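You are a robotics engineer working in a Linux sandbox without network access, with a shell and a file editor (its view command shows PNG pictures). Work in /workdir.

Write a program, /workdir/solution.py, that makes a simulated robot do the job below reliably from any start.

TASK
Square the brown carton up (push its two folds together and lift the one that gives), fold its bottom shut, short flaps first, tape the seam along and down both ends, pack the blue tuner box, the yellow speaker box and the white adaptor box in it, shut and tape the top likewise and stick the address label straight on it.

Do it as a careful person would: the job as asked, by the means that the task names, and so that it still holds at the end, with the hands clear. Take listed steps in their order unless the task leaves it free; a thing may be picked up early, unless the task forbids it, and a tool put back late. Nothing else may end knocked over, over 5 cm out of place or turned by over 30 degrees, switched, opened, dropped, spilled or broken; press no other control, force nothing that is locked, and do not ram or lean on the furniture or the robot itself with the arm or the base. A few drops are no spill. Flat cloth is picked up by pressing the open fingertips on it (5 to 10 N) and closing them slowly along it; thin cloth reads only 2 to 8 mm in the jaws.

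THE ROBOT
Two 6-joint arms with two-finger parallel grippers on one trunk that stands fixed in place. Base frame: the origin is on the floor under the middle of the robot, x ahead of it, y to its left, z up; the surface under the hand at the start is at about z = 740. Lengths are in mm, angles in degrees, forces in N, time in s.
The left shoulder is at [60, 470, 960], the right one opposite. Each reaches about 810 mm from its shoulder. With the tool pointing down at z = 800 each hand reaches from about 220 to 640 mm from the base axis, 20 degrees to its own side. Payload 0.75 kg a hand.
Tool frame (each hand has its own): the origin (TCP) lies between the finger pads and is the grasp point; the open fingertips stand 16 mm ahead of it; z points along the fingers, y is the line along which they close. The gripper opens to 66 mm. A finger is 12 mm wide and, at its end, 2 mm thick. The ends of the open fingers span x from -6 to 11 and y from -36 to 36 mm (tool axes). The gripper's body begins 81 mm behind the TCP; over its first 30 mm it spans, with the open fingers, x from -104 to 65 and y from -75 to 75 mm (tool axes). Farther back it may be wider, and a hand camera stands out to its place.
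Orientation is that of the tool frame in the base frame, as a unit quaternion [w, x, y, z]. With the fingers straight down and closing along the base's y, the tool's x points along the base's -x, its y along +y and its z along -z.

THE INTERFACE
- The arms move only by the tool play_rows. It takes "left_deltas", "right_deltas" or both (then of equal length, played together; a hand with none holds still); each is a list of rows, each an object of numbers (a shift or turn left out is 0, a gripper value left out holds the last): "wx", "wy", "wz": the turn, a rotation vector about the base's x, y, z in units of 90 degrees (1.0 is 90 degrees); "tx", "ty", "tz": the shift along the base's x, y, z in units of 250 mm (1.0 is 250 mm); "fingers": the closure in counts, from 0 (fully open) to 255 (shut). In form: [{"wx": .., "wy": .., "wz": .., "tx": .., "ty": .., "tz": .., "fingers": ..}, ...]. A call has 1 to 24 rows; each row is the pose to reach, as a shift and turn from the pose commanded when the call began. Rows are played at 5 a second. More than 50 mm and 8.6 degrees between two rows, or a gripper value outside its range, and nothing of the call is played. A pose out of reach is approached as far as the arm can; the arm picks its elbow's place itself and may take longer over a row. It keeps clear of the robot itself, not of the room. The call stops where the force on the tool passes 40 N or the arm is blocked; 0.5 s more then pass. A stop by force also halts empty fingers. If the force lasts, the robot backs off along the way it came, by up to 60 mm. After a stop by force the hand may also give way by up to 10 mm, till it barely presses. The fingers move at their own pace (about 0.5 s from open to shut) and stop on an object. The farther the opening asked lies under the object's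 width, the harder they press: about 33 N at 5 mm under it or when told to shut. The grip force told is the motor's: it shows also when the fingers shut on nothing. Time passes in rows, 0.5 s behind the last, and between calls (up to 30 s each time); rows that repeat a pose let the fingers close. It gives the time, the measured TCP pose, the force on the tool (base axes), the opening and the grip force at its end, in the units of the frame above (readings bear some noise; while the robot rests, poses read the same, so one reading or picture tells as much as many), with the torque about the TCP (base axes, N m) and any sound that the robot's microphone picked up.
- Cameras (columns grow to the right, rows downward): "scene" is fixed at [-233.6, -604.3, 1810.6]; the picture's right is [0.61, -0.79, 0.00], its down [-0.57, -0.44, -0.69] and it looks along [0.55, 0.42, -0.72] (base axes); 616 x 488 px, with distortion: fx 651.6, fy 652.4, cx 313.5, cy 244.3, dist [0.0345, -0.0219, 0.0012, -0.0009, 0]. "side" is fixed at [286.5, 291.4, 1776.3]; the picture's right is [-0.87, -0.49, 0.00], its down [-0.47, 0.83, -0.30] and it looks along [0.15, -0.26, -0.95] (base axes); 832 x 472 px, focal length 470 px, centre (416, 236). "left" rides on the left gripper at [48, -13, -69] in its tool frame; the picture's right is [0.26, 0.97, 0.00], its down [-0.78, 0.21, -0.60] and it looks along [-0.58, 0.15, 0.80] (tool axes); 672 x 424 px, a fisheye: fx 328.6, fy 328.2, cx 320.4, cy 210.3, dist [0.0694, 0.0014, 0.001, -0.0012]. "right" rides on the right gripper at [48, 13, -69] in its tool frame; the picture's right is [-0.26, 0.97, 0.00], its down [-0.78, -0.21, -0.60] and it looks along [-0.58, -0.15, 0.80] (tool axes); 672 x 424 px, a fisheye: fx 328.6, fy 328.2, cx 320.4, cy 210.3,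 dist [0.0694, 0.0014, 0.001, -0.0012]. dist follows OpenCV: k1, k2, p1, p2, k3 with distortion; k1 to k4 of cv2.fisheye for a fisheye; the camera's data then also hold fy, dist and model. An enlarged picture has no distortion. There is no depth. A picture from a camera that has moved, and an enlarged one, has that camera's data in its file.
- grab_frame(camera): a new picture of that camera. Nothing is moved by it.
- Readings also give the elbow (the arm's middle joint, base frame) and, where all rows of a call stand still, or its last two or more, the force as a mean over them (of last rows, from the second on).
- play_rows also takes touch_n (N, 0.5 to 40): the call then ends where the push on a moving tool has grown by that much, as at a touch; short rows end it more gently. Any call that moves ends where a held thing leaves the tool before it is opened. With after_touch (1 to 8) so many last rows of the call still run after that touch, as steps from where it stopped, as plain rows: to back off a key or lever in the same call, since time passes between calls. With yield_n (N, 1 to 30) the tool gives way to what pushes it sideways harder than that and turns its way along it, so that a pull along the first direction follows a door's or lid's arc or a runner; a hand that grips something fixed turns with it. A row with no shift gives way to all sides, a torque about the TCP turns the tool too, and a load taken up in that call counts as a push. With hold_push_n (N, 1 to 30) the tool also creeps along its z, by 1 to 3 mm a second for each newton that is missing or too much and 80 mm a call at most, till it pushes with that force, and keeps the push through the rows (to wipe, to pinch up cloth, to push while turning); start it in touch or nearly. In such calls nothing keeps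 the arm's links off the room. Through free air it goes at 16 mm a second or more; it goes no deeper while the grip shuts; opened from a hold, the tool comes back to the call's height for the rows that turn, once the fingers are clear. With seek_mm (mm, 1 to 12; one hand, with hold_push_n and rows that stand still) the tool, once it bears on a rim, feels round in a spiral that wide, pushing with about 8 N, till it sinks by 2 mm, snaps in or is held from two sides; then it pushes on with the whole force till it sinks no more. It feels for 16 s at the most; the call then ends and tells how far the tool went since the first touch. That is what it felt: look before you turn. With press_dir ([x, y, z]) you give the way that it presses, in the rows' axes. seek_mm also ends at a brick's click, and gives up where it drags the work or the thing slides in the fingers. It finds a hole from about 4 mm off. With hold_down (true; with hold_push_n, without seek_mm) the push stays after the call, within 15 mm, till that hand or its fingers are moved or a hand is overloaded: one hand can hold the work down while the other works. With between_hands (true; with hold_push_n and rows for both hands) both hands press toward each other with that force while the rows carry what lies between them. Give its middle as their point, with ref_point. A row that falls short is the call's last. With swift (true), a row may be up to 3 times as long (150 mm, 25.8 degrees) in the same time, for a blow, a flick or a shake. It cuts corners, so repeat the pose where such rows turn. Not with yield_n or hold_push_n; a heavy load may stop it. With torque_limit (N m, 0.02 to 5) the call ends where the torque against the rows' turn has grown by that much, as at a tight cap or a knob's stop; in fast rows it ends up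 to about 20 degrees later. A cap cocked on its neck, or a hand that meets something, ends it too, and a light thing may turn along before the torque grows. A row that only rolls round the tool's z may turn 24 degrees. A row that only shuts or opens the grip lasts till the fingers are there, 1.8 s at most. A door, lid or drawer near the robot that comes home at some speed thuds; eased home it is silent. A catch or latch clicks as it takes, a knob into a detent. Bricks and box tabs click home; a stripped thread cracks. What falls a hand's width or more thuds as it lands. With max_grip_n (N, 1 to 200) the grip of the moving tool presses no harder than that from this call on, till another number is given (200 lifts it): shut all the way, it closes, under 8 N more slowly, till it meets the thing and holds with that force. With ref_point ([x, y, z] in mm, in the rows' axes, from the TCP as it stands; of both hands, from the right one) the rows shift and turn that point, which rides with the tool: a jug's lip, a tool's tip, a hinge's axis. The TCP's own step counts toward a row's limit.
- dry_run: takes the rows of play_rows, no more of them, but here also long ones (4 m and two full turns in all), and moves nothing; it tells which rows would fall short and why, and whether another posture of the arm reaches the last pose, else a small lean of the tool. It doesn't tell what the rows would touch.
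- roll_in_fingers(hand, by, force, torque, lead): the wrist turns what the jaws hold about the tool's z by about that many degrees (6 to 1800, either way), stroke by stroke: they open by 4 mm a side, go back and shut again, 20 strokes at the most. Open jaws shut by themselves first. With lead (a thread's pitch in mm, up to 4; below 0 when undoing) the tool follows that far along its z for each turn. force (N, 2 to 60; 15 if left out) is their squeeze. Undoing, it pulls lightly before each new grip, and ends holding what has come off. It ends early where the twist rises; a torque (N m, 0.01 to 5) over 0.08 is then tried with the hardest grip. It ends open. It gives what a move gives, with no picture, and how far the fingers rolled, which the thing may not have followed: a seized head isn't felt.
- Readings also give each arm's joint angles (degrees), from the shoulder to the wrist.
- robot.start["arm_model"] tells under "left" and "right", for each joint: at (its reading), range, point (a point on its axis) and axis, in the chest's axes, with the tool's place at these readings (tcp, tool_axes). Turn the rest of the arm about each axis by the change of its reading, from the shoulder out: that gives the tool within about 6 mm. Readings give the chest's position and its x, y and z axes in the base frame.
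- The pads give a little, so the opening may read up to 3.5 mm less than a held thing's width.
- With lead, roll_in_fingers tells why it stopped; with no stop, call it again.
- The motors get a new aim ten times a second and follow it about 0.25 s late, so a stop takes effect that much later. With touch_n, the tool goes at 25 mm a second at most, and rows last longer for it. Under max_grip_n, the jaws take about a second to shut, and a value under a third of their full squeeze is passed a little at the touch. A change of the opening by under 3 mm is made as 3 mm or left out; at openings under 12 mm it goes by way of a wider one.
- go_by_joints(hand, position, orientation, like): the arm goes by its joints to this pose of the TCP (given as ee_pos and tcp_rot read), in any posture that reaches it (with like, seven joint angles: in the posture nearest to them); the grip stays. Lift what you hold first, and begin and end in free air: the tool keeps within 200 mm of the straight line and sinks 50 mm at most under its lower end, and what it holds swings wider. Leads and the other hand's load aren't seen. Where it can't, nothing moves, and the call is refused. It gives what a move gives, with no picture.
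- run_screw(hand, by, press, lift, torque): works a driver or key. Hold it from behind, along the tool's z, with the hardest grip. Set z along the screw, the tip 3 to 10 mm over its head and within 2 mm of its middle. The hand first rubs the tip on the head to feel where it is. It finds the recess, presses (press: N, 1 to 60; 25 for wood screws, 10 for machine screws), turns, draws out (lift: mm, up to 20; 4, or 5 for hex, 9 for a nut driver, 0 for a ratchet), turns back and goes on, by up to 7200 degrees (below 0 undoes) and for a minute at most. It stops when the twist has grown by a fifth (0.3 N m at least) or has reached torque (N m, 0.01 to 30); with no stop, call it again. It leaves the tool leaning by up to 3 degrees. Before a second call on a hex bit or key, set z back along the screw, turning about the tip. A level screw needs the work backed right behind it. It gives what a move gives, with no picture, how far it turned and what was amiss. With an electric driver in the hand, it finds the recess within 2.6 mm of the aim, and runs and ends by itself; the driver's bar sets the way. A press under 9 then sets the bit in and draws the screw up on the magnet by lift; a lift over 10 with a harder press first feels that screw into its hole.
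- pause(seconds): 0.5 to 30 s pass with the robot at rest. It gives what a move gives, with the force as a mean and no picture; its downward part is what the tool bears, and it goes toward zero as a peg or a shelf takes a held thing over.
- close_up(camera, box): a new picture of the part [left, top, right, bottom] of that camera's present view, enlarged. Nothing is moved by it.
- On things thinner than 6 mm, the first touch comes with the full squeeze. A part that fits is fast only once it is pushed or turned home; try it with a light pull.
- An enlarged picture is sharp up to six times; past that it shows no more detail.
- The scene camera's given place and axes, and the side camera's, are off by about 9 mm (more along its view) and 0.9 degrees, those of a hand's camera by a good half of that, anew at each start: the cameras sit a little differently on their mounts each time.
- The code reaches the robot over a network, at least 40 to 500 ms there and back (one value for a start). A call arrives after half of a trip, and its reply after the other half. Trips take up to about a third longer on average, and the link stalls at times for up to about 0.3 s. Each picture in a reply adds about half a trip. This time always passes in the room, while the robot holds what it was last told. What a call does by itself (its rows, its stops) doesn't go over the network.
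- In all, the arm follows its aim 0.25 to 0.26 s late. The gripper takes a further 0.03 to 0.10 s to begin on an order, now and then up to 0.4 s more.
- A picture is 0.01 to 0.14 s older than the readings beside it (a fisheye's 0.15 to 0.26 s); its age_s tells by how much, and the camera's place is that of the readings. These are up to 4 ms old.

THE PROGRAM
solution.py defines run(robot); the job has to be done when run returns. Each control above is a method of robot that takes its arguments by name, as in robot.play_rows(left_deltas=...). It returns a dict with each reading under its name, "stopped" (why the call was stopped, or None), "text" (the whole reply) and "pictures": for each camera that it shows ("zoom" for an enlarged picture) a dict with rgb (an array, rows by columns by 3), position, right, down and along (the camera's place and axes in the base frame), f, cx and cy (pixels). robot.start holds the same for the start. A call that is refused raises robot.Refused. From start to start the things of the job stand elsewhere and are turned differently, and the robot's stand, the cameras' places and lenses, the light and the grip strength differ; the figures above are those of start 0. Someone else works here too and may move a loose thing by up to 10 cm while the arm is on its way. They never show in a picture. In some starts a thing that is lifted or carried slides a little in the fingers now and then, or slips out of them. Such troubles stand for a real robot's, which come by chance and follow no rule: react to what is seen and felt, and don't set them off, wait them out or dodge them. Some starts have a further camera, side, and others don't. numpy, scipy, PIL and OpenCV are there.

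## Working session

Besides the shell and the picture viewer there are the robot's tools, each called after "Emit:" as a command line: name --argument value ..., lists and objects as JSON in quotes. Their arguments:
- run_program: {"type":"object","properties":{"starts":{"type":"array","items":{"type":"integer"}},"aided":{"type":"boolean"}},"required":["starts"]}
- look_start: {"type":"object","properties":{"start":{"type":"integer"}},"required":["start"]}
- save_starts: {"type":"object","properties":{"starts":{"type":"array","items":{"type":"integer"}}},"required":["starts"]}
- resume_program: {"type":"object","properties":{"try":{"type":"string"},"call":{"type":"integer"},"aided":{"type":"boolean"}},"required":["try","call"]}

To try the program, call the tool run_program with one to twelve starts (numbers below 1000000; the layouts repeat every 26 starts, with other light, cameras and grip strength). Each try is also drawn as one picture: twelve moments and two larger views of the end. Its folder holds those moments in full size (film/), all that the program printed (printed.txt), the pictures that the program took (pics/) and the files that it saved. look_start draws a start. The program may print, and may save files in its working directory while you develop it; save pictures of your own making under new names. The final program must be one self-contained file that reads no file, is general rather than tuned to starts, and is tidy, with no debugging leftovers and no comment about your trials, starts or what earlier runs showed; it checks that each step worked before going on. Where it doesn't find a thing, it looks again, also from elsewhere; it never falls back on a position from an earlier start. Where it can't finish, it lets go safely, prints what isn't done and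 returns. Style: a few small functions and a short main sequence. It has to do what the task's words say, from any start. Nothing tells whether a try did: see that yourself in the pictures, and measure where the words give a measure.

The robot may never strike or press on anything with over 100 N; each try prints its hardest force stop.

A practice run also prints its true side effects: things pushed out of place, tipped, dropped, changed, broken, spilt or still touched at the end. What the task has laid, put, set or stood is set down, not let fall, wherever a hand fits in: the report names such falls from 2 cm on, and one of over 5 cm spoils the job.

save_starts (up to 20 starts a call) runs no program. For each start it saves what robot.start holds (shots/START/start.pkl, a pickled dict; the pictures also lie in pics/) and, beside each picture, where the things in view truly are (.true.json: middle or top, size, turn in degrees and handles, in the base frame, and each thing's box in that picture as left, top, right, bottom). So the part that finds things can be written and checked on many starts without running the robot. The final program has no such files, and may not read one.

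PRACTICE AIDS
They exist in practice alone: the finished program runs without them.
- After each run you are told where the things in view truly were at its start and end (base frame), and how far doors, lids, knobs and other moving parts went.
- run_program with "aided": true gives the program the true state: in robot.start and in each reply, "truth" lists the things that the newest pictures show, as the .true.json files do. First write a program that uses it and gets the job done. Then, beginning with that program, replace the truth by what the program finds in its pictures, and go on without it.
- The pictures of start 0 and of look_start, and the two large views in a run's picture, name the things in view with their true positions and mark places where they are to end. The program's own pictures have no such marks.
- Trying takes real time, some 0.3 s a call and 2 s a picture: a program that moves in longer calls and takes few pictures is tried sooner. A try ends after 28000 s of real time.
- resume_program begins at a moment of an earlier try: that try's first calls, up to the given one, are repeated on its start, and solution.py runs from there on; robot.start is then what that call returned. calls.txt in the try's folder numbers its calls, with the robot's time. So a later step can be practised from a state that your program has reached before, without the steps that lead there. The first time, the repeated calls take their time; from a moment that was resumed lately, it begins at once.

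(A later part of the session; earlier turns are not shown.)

```bash
cd /workdir; ls; wc -l p/*.py; cat p/h_tape.py
```

```text
dev
p
p_bak_0630
p_bak_0745
p_bak_0945
p_bak_1230
pics
runs
shots
solution.py
start0
t
  175 p/a_geo.py
  194 p/b_arm.py
  174 p/c_see.py
  169 p/d_things.py
  191 p/e_bot.py
  266 p/f_carton.py
  218 p/g_flaps.py
  243 p/h_tape.py
  147 p/i_pack.py
 1777 total
from g_flaps import *


# ---------------------------------------------------------------- taping

ROLLER = shift(139, -52, 2.5)
GUN_GRIP = hand([-45, -17, -21], 0, 0, 180)
HEAD_DOWN = pose(NONE, np.column_stack([-Z, -Y, -X]))
HEAD = np.array(ROLL + disc(ROLLER[:3, 3], 12.5, 48, 4) + [block([105, -36, 2.5], [70, 20, 47])])
PIVOT = 12 * Z
GUN_MASS = 0.37
SKEWS = 0, -5, 5, -9, 9


def take_gun(bot):
    """Takes the gun from above by its handle, near the roll. It then hangs head down between the fingertips."""
    right, gun = bot.right, bot.gun
    bot.find(gun, [right], offsets=CLOSE, enough=0.35)
    if bot.gun_place is None or not near(gun.frame, bot.gun_place, 45, 25):
        bot.gun_place = gun.frame
    pick = easiest((gun.frame @ GUN_GRIP @ rz(skew) for skew in SKEWS), lambda T: right.ease([up(T, 300), T]), 2)
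    bot.travel(right, up(pick, 90), pick, gap=52)
    bot.confirm(gun, right, 52, offsets=CLOSE, enough=0.35)
    bot.move(right.to(up(pick, 45)), mm=20, free=True)
    bot.move(right.to(pick), mm=10, rest=1)
    bot.grip([right], 0, max_grip_n=200)
    check(20 < right.gap < 36, 'the gun is not in the fingers')
    right.take(gun, drooped(0), GUN_MASS)
    bot.move(right.to(up(pick, 30)), mm=8)
    bot.move(right.to(up(pick, 300)), mm=14)
    bot.move(right.to(poised(75)), deg=5, free=True)
    bot.bend_over(right, deg=4)


def level_gun(bot, backdrop):
    """Held lightly, the gun keeps near the plumb line; the hand is tipped round it till the gun sits about square in it."""
    right, tipped, force, seen = bot.right, 5, 12, [True]
    upright = pose(-50 * bot.carton.frame[:3, 0]) @ rolling(bot, -140, 55, 90)
    bot.travel(right, upright @ about(PIVOT, ry(-tipped)), bend=-1, deg=4, rest=4)
    try:
        for _ in range(18):
            seen.append(see_gun_in_hand(bot, backdrop))
            check(any(seen[-2:]), 'the gun is not to be seen in the hand')
            check(out_of(right.grasp) < 22, 'the gun has slid out to the fingertips')
            droop = droop_of(right.grasp) if seen[-1] else 5
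            if -14 < droop < -2:
                return
            before, tipped = tipped, np.clip(tipped + min(droop + 7, 20), -25, 45)
            force = max(force - (tipped == before), 7)
            bot.move(right.to(upright @ about(PIVOT, ry(-tipped))), deg=2, rest=4, max_grip_n=force)
    finally:
        bot.grip([right], 0, max_grip_n=200)
    raise Trouble('the gun does not settle in the fingers')


def drooped(droop, slide=6.0):
    """The gun's frame in the tool, pivoted and slid by this much between the fingertips."""
    return about(PIVOT, ry(-droop)) @ shift(slide) @ inv(GUN_GRIP)


def droop_of(grasp):
    return bearing(grasp[0, 0], grasp[2, 0])


def slide_of(grasp):
    return GUN_GRIP[0, 3] - put(inv(grasp), PIVOT)[0]


def out_of(grasp):
    return put(inv(grasp), PIVOT)[2] - put(GUN_GRIP, PIVOT)[2]


def note_grasp(arm, grasp):
    arm.grasp, arm.tip = grasp, put(grasp, ROLLER[:3, 3])


def see_gun_in_hand(bot, backdrop, slid=28):
    """The gun slides and pivots between the fingertips. The camera of the hand on the flaps sees it edge-on,
    as what has the tape's colour and is not in the backdrop. Tells whether it was seen."""
    left, right = bot.arms
    check(right.holds, 'the gun has slipped out')
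    view = bot.look(left)
    view.clear, tool = left.past_fingers, inv(view.frame) @ right.at()
    like = view.like(TAPE, GLOSSY_TAPE) * np.clip(norm(view.rgb - backdrop.rgb, axis=2) / 25, 0, 1)
    like = cv2.morphologyEx(like, cv2.MORPH_CLOSE, np.ones((7, 7)))
    slides = np.mgrid[-slid:slid + 1:4.0, 0:1, -36:13:4].reshape(3, -1).T

    def rough(droop):
        grasp = drooped(droop, slide_of(right.grasp))
        scores = standing_out([view], [like], [put(tool @ grasp, HEAD)], [slides @ (tool @ grasp)[:3, :3].T], 4)
        return [(scores[part].max(), grasp @ pose(slides[part][scores[part].argmax()])) for part in np.array_split(range(len(slides)), 3)]

    def fine(grasp):
        def varied(x):
            return grasp @ shift(x[0], 0, x[1]) @ ry(x[2])
        x, found = fit([view], [like], lambda x: [put(tool @ varied(x), HEAD)], (0.1 + slid / 6, 5, 3), (8, 5, 3), spacing=3)
        return found + 6 * covered(view, like, put(tool @ varied(x), HEAD)), found, varied(x)
    guesses = sorted((guess for droop in range(-32, 53, 4) for guess in rough(droop)), key=itemgetter(0))
    _, found, grasp = max((fine(grasp) for _, grasp in guesses[-10:]), key=itemgetter(0))
    if found > 0.35:
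        note_grasp(right, grasp)
    return found > 0.35


def feel_gun_in_hand(bot):
    """While the roller bears on the carton, the hand's height tells how far the gun has slid."""
    right = bot.right
    gun = right.at() @ right.grasp
    note_grasp(right, inv(right.at()) @ up(gun, bot.carton.place()[2] + TOP + 13 - (gun @ ROLLER)[2, 3]))


def rolling(bot, along, height, slope, wrung=0.0):
    """The hand's pose that puts the roller here over the seam, the handle at this slope, and wrings it against the grip."""
    return bot.carton.frame @ shift(0, along, TOP + height) @ rx(slope - 90) @ HEAD_DOWN @ inv(bot.right.grasp @ ROLLER) @ rz(wrung)


def roll(bot, *stations, push=None, **options):
    force = None if push is None else push[0] * bot.carton.frame[:3, 1] + push[1] * Z
    bot.move(bot.right.to(*(rolling(bot, *station) for station in stations), push=force), **options)


def unwring(bot, *station):
    """Each wringing leaves the gun a little farther out of the fingers."""
    roll(bot, station, push=(0, 0), mm=6, deg=4)
    note_grasp(bot.right, bot.right.grasp @ shift(6.5))


def tape_end(bot, way, slope, first, last):
    """Rolls along an end wall, pressing this way, till the tape is heard to run: harder and to either side if need be."""
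    frame, along = bot.carton.frame, -136 * way
    bot.heard = []
    for aside, harder in ((-4, 0), (-4, 4), (-15, 4), (8, 4)):
        bot.carton.frame = frame @ shift(aside)
        roll(bot, (along - 8 * way, first, slope), push=(0, 0), mm=6, deg=4)
        roll(bot, (along, first, slope, 3 * way), push=(3.5 * way, 0), mm=3, deg=2)
        roll(bot, (along, first, slope, (14 + harder) * way), push=(5.5 * way, 0), deg=2.5, rest=1)
        roll(bot, (along, last, slope, (18 + harder) * way), push=(6 * way, 0), mm=3.5, rest=1)
        bot.carton.frame = frame
        if bot.heard.count('rip') > 1:
            return
        unwring(bot, along - 6 * way, last, slope)
    raise Trouble('the tape does not stick to the end wall')


def tape_first_end(bot, backdrop):
    bot.travel(bot.right, *(rolling(bot, *s) for s in ((-175, 40, 90), (-155, -42, 94), (0, 16, 90), (137, 4, 40), (135, -52, 36, -18))), bend=-1, deg=4)
    check(see_gun_in_hand(bot, backdrop), 'the gun is not to be seen in the hand')
    roll(bot, (-165, -26, 94), (-152, -42, 94), mm=10, deg=4, free=True)
    tape_end(bot, 1, 94, -42, -7)
    unwring(bot, -139, -7, 92)
    roll(bot, (-142, 10, 90), (-140, 40, 90), mm=7, rest=2)
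    see_gun_in_hand(bot, backdrop, slid=0)


def pinning(frame, height):
    """The shut left fingers on the back flap, out of the gun's way."""
    return frame @ hand([64, 20, TOP + height], 204, 55)


def tape_top(bot):
    """Along the seam; halfway the tape holds the flaps, and the left hand moves aside to hold the carton.
    A roller that has caught on the first edge twists the gun, which pries the fingers open."""
    frame, (left, right) = bot.carton.frame, bot.arms
    straight = right.gap
    bot.heard = []
    for start in (-109, -100, -90):
        roll(bot, (start, 36, 90), push=(0, 0), mm=7)
        roll(bot, (start, 12, 90), push=(0, -9), mm=4, rest=1)
        feel_gun_in_hand(bot)
        roll(bot, (start, 14, 90), (start + 38, 14, 90), push=(1.5, -9), mm=5)
        if right.gap < straight + 1.5:
            break
        roll(bot, (-135, 18, 90), (-140, 40, 90), push=(0, 0), mm=6)
    roll(bot, (-10, 14, 90), mm=10)
    check(bot.heard.count('rip') > 1, 'the tape does not stick to the seam')
    bot.move(left.to(holding(frame, 15), holding(frame, 45, 110), push=NONE), mm=12)
    bot.travel(left, pinning(frame, 40), pinning(frame, 0), gap=0)
    bot.move(left.to(pinning(frame, 0), push=-14 * Z), mm=8)
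    roll(bot, (90, 14, 90), mm=8)
    feel_gun_in_hand(bot)
    roll(bot, (115, 14, 86), mm=8)


def tape_last_end(bot):
    """Over the edge, down the end wall while the left hand pushes against that, and the blade tipped into the tape."""
    roll(bot, (126, 18, 82), (142, 14, 76), push=(0, 0), mm=4)
    roll(bot, (143, 6, 55), (142, -10, 40), mm=6, deg=4, rest=1)
    bot.move(bot.left.to(bot.left.q, push=4 * bot.carton.frame[:3, 1] - 14 * Z), rest=1)
    tape_end(bot, -1, 36, -11, -51)
    roll(bot, (134, -48, 48, -14), (136, -46, 58, -12), mm=6, deg=2)
    roll(bot, (142, -42, 52), push=(0, 0), deg=3)
    roll(bot, (158, -36, 50), (156, 50, 60), (60, 125, 85), mm=10, deg=4)
    check('snap' in bot.heard, 'the tape is not cut')


def lay_gun(bot):
    """Back on its place: head first, and then the handle down in an arc about the head."""
    right, gun = bot.right, bot.gun
    gun.frame = bot.gun_place
    held_at = GUN_GRIP[:3, 3] - slide_of(right.grasp) * X + max(out_of(right.grasp) - 12, 0) * Z
    right.tip = TIP * Z
    bot.travel(right, poised(75), mm=25, deg=5)
    right.grasp = about(PIVOT, ry(droop_of(right.grasp) - 45)) @ right.grasp
    spots = [put(about([153, -17, -29], ry(angle)), held_at) - TIP * Z for angle in (48, 40, 30, 20, 10, 0)]
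    arc = easiest(([gun.frame @ hand(spot, skew, 0, 180) for spot in spots] for skew in SKEWS), lambda arc: right.ease([up(arc[0], 80), *arc]), 2)
    bot.travel(right, up(arc[0], 80), *arc, mm=25)
    bot.move(right.to(up(arc[0], 30)), mm=15, free=True)
    with contextlib.suppress(Trouble):
        bot.move(right.to(*arc), mm=8)
    bot.grip([right], 52)
    right.take(None)
    bot.move(right.to(up(right.goal(), 100)), mm=20)


def run_tape(bot):
    """One strip from end wall to end wall. If that goes wrong, the left hand stays on the flaps for the next try."""
    left, right = bot.arms
    if not near(left.goal(), holding(bot.carton.frame, 0), 40, 20):
        hold_shut(bot)
    bot.move(left.to(left.q, push=-12 * Z), rest=2)
    see_shut(bot)
    try:
        take_gun(bot)
        backdrop = bot.look(left)
        level_gun(bot, backdrop)
        tape_first_end(bot, backdrop)
        tape_top(bot)
        tape_last_end(bot)
        bot.move(left.to(pinning(bot.carton.frame, 40), push=NONE), mm=10)
        bot.travel(left, PARK, gap=OPEN)
    except Trouble:
        bot.withdraw(right)
        raise
    finally:
        if right.holds:
            attempt(lay_gun, bot)


def tape(bot):
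    bot.carton.angles[LONG] = 48
    with changing(bot, upper=88):
        attempt(run_tape, bot)
    check(min(bot.carton.angles[1:5]) > 75, 'the tape does not hold the flaps shut')
```

```bash
cd /workdir; ls runs | tail -32; cat /tmp/rips.py; python3 /tmp/rips.py $(ls runs | grep -E '^08[24]_') | grep -v top
```

```text
078_start48
079_start26
079_start31
079_start35
079_start45
079_start48
079_start49
079_start50
079_start51
080_start0
081_start31
082_start52
082_start53
082_start54
082_start55
082_start56
082_start57
082_start58
082_start59
082_start60
082_start61
082_start62
082_start63
083_start53
084_start42
084_start53
084_start57
084_start59
084_start64
084_start65
084_start66
084_start67
import glob,re,os,sys,collections
C=collections.Counter()
for d in sorted(d for a in sys.argv[1:] for d in glob.glob('/workdir/runs/%s*'%a)):
    t=open(d+'/log.txt').read()
    for step in (6,13):
        m=re.search(r'^== %d .*?(^== |\Z)'%step,t,re.S|re.M)
        if not m: continue
        s='';last=None
        for l in m.group(0).splitlines():
            k=re.match(r'  #\d+ t\d+ (tape_end|tape_top|tape_last_end|unwring|tape_first_end)/roll r',l)
            if k:
                w=k.group(1)
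                if w!=last: s+=' '+{'tape_end':'E','tape_top':'T','tape_last_end':'L','unwring':'U','tape_first_end':'F'}[w]
                last=w; s+=str(l.count('rip'))+('s' if 'snap' in l else '')
        C[(step,re.sub(r' T\d+','',s))]+=1
        C[('top',re.search(r' T\d+',s).group(0) if ' T' in s else '')]+=1
for k,v in sorted(C.items(),key=str): print(v,k)
2 (13, ' F0 E0011 U0 F0 L000 E0011 L0s000')
1 (13, ' F0 E0011 U0 F0 L000 E0011 L2s000')
2 (13, ' F0 E0011 U0 F0 L000 E0012s L0s000')
1 (13, ' F0 E0012 U0 F0 L00 E0102s L0s000')
3 (13, ' F0 E0012 U0 F0 L000 E0012s L0s000')
1 (13, ' F0 E0012 U0 F0 L000 E0101 L0s000')
1 (13, ' F0 E0012 U0 F0 L000 E0102s L0s000')
2 (13, ' F0 E0101 U0 F0 L000 E0011 L0s000')
1 (13, ' F0 E0101 U0 F0 L000 E0101 L0s000')
1 (13, ' F0 E0102 U0 F0 L000 E0012s L0s000')
2 (13, ' F0 E0102 U0 F0 L000 E0103s L0s000')
1 (13, ' F0 E0111 U0 F0 L000 E0101 L0s000')
1 (13, ' F0 E0112 U0 F0 L000 E0011 L0s000')
1 (13, ' F0 E0112 U0 F0 L000 E0102 L0s000')
5 (6, ' F0 E0011 U0 F0 L000 E0011 L0s000')
1 (6, ' F0 E0012 U0 F0 L00 E0001 U0 E0002 L0s000')
1 (6, ' F0 E0012 U0 F0 L00 E0011 L0s000')
1 (6, ' F0 E0012 U0 F0 L00 E0012 L0s000')
1 (6, ' F0 E0012 U0 F0 L000 E0011 L0s000')
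1 (6, ' F0 E0012 U0 F0 L000 E0012 L0s000')
3 (6, ' F0 E0101 U0 F0 L000 E0011 L0s000')
1 (6, ' F0 E0101 U0 F0 L000 E0012 L0s000')
2 (6, ' F0 E0101 U0 F0 L000 E0101 L0s000')
1 (6, ' F0 E0101 U0 F0 L000 E0101 L1s000')
1 (6, ' F0 E0102 U0 F0 L000 E0011 L0s000')
2 (6, ' F0 E0102 U0 F0 L000 E0102 L0s000')
```

```bash
cd /workdir; cat p/e_bot.py
```

```text
from d_things import *


# ---------------------------------------------------------------- the robot at its table

ROOM = np.array([block([500, 0, BOARD - 50], [2000, 3000, 100]), block([-100, 0, 738], [580, 3000, 200]),
                 block([60, 470, 850], [140, 140, 380]), block([60, -470, 850], [140, 140, 380])])
SIGHT = unit([0, -0.22, 1])
VANTAGES = (-130, 220, 380), (-30, 150, 450), (-220, 120, 330)
CLOSE = (-110, 0, 290), (-140, 90, 380), (-40, -60, 420)


def poised(bend):
    """An arm clear of the table, its wrist bent by this much."""
    return np.array([10, -30, 120, 0, bend, 0.0])


class Bot:
    """Both arms, and the things that they have to keep clear of."""

    def __init__(self, robot):
        self.robot = robot
        self.left, self.right = self.arms = [Arm(name, robot.start) for name in ('left', 'right')]
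        self.things, self.heard, self.gun_place = {}, [], None

    def other(self, arm):
        return self.right if arm is self.left else self.left

    def call(self, control, arms, **arguments):
        """A control that moves these arms."""
        try:
            reply = getattr(self.robot, control)(**arguments)
        except self.robot.Refused as refusal:
            for arm in arms:
                arm.give_in()
            raise Trouble(str(refusal))
        for arm in self.arms:
            arm.read(reply)
        self.heard += ', '.join(re.findall(r'^heard: (.*)', reply['text'], re.M)).split(', ')
        for arm in self.arms:
            if arm.holds and arm.gap < 15:
                arm.lose()
        trouble = reply['stopped'] or ''.join(re.findall(r'^\w+ hand out of reach.*', reply['text'], re.M))
        if trouble:
            for arm in self.arms if reply['stopped'] else arms:
                arm.give_in()
            raise Trouble(trouble)

    def paths(self, orders, mm, deg):
        """Joint angles, row by row, that take the arms through their goals in step with each other."""
        paths = [[arm.q] for arm, *_ in orders]
        for leg in range(max(len(goals) for _, goals, *_ in orders)):
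            def lines(rows):
                found = [arm.line(path[-1], goals[min(leg, len(goals) - 1)], rows) for path, (arm, goals, *_) in zip(paths, orders)]
                if None in found:
                    raise Trouble('a pose is out of reach')
                return found
            sizes = [np.divide(apart(arm.fk(a), arm.fk(b)), (mm, deg)).max()
                     for (arm, *_), path, line in zip(orders, paths, lines(8)) for a, b in zip(path[-1:] + line, line)]
            paths = [path + line for path, line in zip(paths, lines(max(1, int(np.ceil(8 * max(sizes))))))]
        return [path[1:] for path in paths]

    def move(self, *orders, mm=36, deg=6.5, free=False, rest=0, **options):
        """Plays orders made by Arm.to, by at most mm and deg a row, and then `rest` still rows."""
        paths, rest = self.paths(orders, mm, deg), max(rest, 2 * free)
        pushes = [list(np.linspace(arm.push, arm.push if push is None else push, len(path) + 1)[1:])
                  for (arm, _, _, push), path in zip(orders, paths)]
        paths, pushes = ([each + each[-1:] * rest for each in lists] for lists in (paths, pushes))
        for part in np.array_split(range(len(paths[0])), -(-len(paths[0]) // 24)):
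            rows = {arm.name + '_deltas': arm.rows([path[i] for i in part], [push[i] for i in part], gap)
                    for (arm, _, gap, _), path, push in zip(orders, paths, pushes)}
            self.call('play_rows', [arm for arm, *_ in orders], **rows, **options)
        for arm, *_ in orders if free else ():
            if np.abs(arm.reading + arm.offset - arm.q).max() > 8:
                self.swing(arm, arm.q)
            arm.check_command()

    def swing(self, arm, q):
        """By the robot's own joint move, for where rows have left the arm in another posture."""
        arm.q, arm.push, arm.checks = q, NONE, 0
        arm.command = arm.aim(q)
        x, y, z, w = Rotation.from_matrix(arm.command[:3, :3]).as_quat().tolist()
        self.call('go_by_joints', [arm], hand=arm.name, position=arm.command[:3, 3].tolist(), orientation=[w, x, y, z],
                  like=np.insert(q - arm.offset, 2, 0).tolist())

    def grip(self, arms, gap, **options):
        """A flap that slides between the closing fingers stops the call, so it is repeated."""
        for _ in range(4):
            with contextlib.suppress(Trouble):
                return self.move(*(arm.to(arm.q, gap=gap) for arm in arms), rest=3, **options)

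    def clearances(self, arm, path):
        """How far the arm is from everything else at each of these joint angles, and its wrist from over its shoulder."""
        solid = np.concatenate([ROOM] + [thing.solid() for thing in self.things.values() if thing is not arm.holds])
        balls, other = np.array([arm.balls(q) for q in path]), self.other(arm).balls(self.other(arm).q)
        room = distance(balls[..., :3].reshape(-1, 3), solid).reshape(len(path), -1)
        mutual = (norm(balls[:, :, None, :3] - other[:, :3], axis=3) - other[:, 3]).min(2)
        ahead = [put(ry(q[1]) @ pose(UPPER_ARM) @ ry(q[2] - 90), FOREARM * X)[0] for q in path]
        return np.minimum((np.minimum(room, mutual) - balls[..., 3]).min(1), np.subtract(ahead, 60))

    def margin(self, arm, route):
        """By how much a route through these joint angles keeps the clearance that it should; that is less near its ends."""
        path = np.concatenate([np.linspace(a, b, 2 + int(np.abs(b - a).max() / 4)) for a, b in zip([arm.q] + route, route)])
        clear, way = self.clearances(arm, path), np.r_[0, np.cumsum(np.abs(np.diff(path, axis=0)).max(1))]
        return (clear - np.minimum(35, np.minimum(clear[0] + way, clear[-1] + way[-1] - way))).min()

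    def bend_over(self, arm, **options):
        """Takes the wrist to the other side of straight, with no row ending near that singular posture."""
        way = -np.sign(arm.q[4])
        self.travel(arm, poised(-20 * way), **options)
        try:
            self.move(arm.to(poised(arm.offset[4] - 2.1 * way)), deg=4)
            self.move(arm.to(poised(arm.offset[4] + 6.1 * way)), mm=48, deg=8.4)
        except Trouble:
            self.swing(arm, poised(20 * way))
        self.move(arm.to(poised(20 * way)), deg=4, free=True)

    def travel(self, arm, *poses, gap=None, bend=1, **options):
        """Through free air to these joint angles, or to the first pose in a posture that can follow the others."""
        path = poses if poses[0].ndim == 1 else arm.follow(poses, bend)
        check(path is not None, 'a pose is out of reach')
        q = path[0]
        if q[4] * arm.q[4] < 0:
            self.bend_over(arm, **options)
        routes, best = [[q]], (-np.inf, None)
        for lift in -np.array([[0, 12, 0, 0, 0, 0], [0, 25, 0, 0, 0, 0], [0, 10, 20, 0, 0, 0], [0, 45, 0, 0, 0, 0]]):
            home = np.r_[PARK[:3], arm.q[3:]] + lift, np.r_[PARK[:3], q[3:]] + lift
            routes += [[(arm.q + q) / 2 + lift, q], [arm.q + lift, q + lift, q], [arm.q + lift, *home, q + lift, q]]
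        for route in routes:
            best = max(best, (self.margin(arm, route), route), key=lambda each: each[0])
            if best[0] > -1:
                break
        if best[0] < -30:
            raise Trouble('no free way for the %s arm' % arm.name)
        self.move(arm.to(*best[1], gap=gap, push=NONE), free=True, **options)

    def look(self, arm):
        return View(self.robot.grab_frame(camera=arm.name)['pictures'][arm.name], arm, self.other(arm))

    def vantage(self, arm, target, offset):
        """The easiest posture that aims the open hand's camera at a point from this offset, mirrored for the right arm."""
        def facing(v):
            return rz(bearing(v[0], v[1])) @ ry(bearing(v[2], norm(v[:2])))
        for inward in np.arange(0, 0.8, 0.1):
            eye = target + np.multiply(offset, [1, arm.side, 1])
            eye[:2] += inward * (arm.shoulder - eye)[:2]
            poses = [pose(eye) @ facing(target - eye) @ rz(180 + roll) @ inv(facing(arm.mount[:3, :3] @ SIGHT)) @ pose(-arm.mount[:3, 3])
                     for roll in range(-80, 81, 20)]
            postures = [arm.follow([T])[0] for T in poses if arm.ease([T]) > 5]
            postures = [q for q in postures if self.clearances(arm, [q])[0] > 25]
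            if postures:
                return min(postures, key=lambda q: norm(q[3:] - PARK[3:]))
        raise Trouble('no place to look from')

    def look_at(self, arms, target, offset):
        for arm in arms:
            self.travel(arm, self.vantage(arm, target, offset), gap=OPEN)
        return [self.look(arm) for arm in arms]

    def find(self, thing, arms, views=None, offsets=VANTAGES, give=(), enough=0.6, former=None):
        """Sees where a thing is: near where it is thought to be, else farther round, else from elsewhere, else round its usual place."""
        usual = copy.copy(thing)
        usual.frame = shift(*thing.usual_place - thing.place()[:2]) @ thing.frame
        for guess, offset in [(thing, None)] * bool(views) + list(itertools.product((thing, usual), offsets)):
            views = views if offset is None else self.look_at(arms, guess.place(), offset)
            found, frame, angles = likeliest(guess, former, views, give)
            if found > enough:
                thing.frame, thing.angles, self.things[thing.name] = frame, angles, thing
                return
        raise Trouble('the %s is not to be found' % thing.name)

    def confirm(self, thing, arm, gap=None, **options):
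        """A last look before a thing is touched, as someone may have moved it; if in doubt, a better one."""
        before, q = thing.frame, arm.q
        for views in [self.look(arm)], None:
            self.find(thing, [arm], views, **options)
            unmoved = near(before, thing.frame, 9, 7)
            if unmoved:
                break
        check(unmoved, 'the %s has been moved' % thing.name)
        thing.frame = before
        if arm.q is not q:
            self.travel(arm, q, gap=gap)

    def withdraw(self, arm):
        """Stops pushing, opens fingers that only pinch, and draws the hand back and up as far as it can."""
        with contextlib.suppress(Trouble):
            self.move(arm.to(arm.q, push=NONE, gap=None if arm.holds or not 1 < arm.gap < 40 else 40), rest=3)
        for way in (-25 * arm.goal()[:3, 2] * (not arm.holds), 50 * Z, 50 * Z):
            with contextlib.suppress(Trouble):
                self.move(arm.to(pose(way) @ arm.goal()), mm=12)
```

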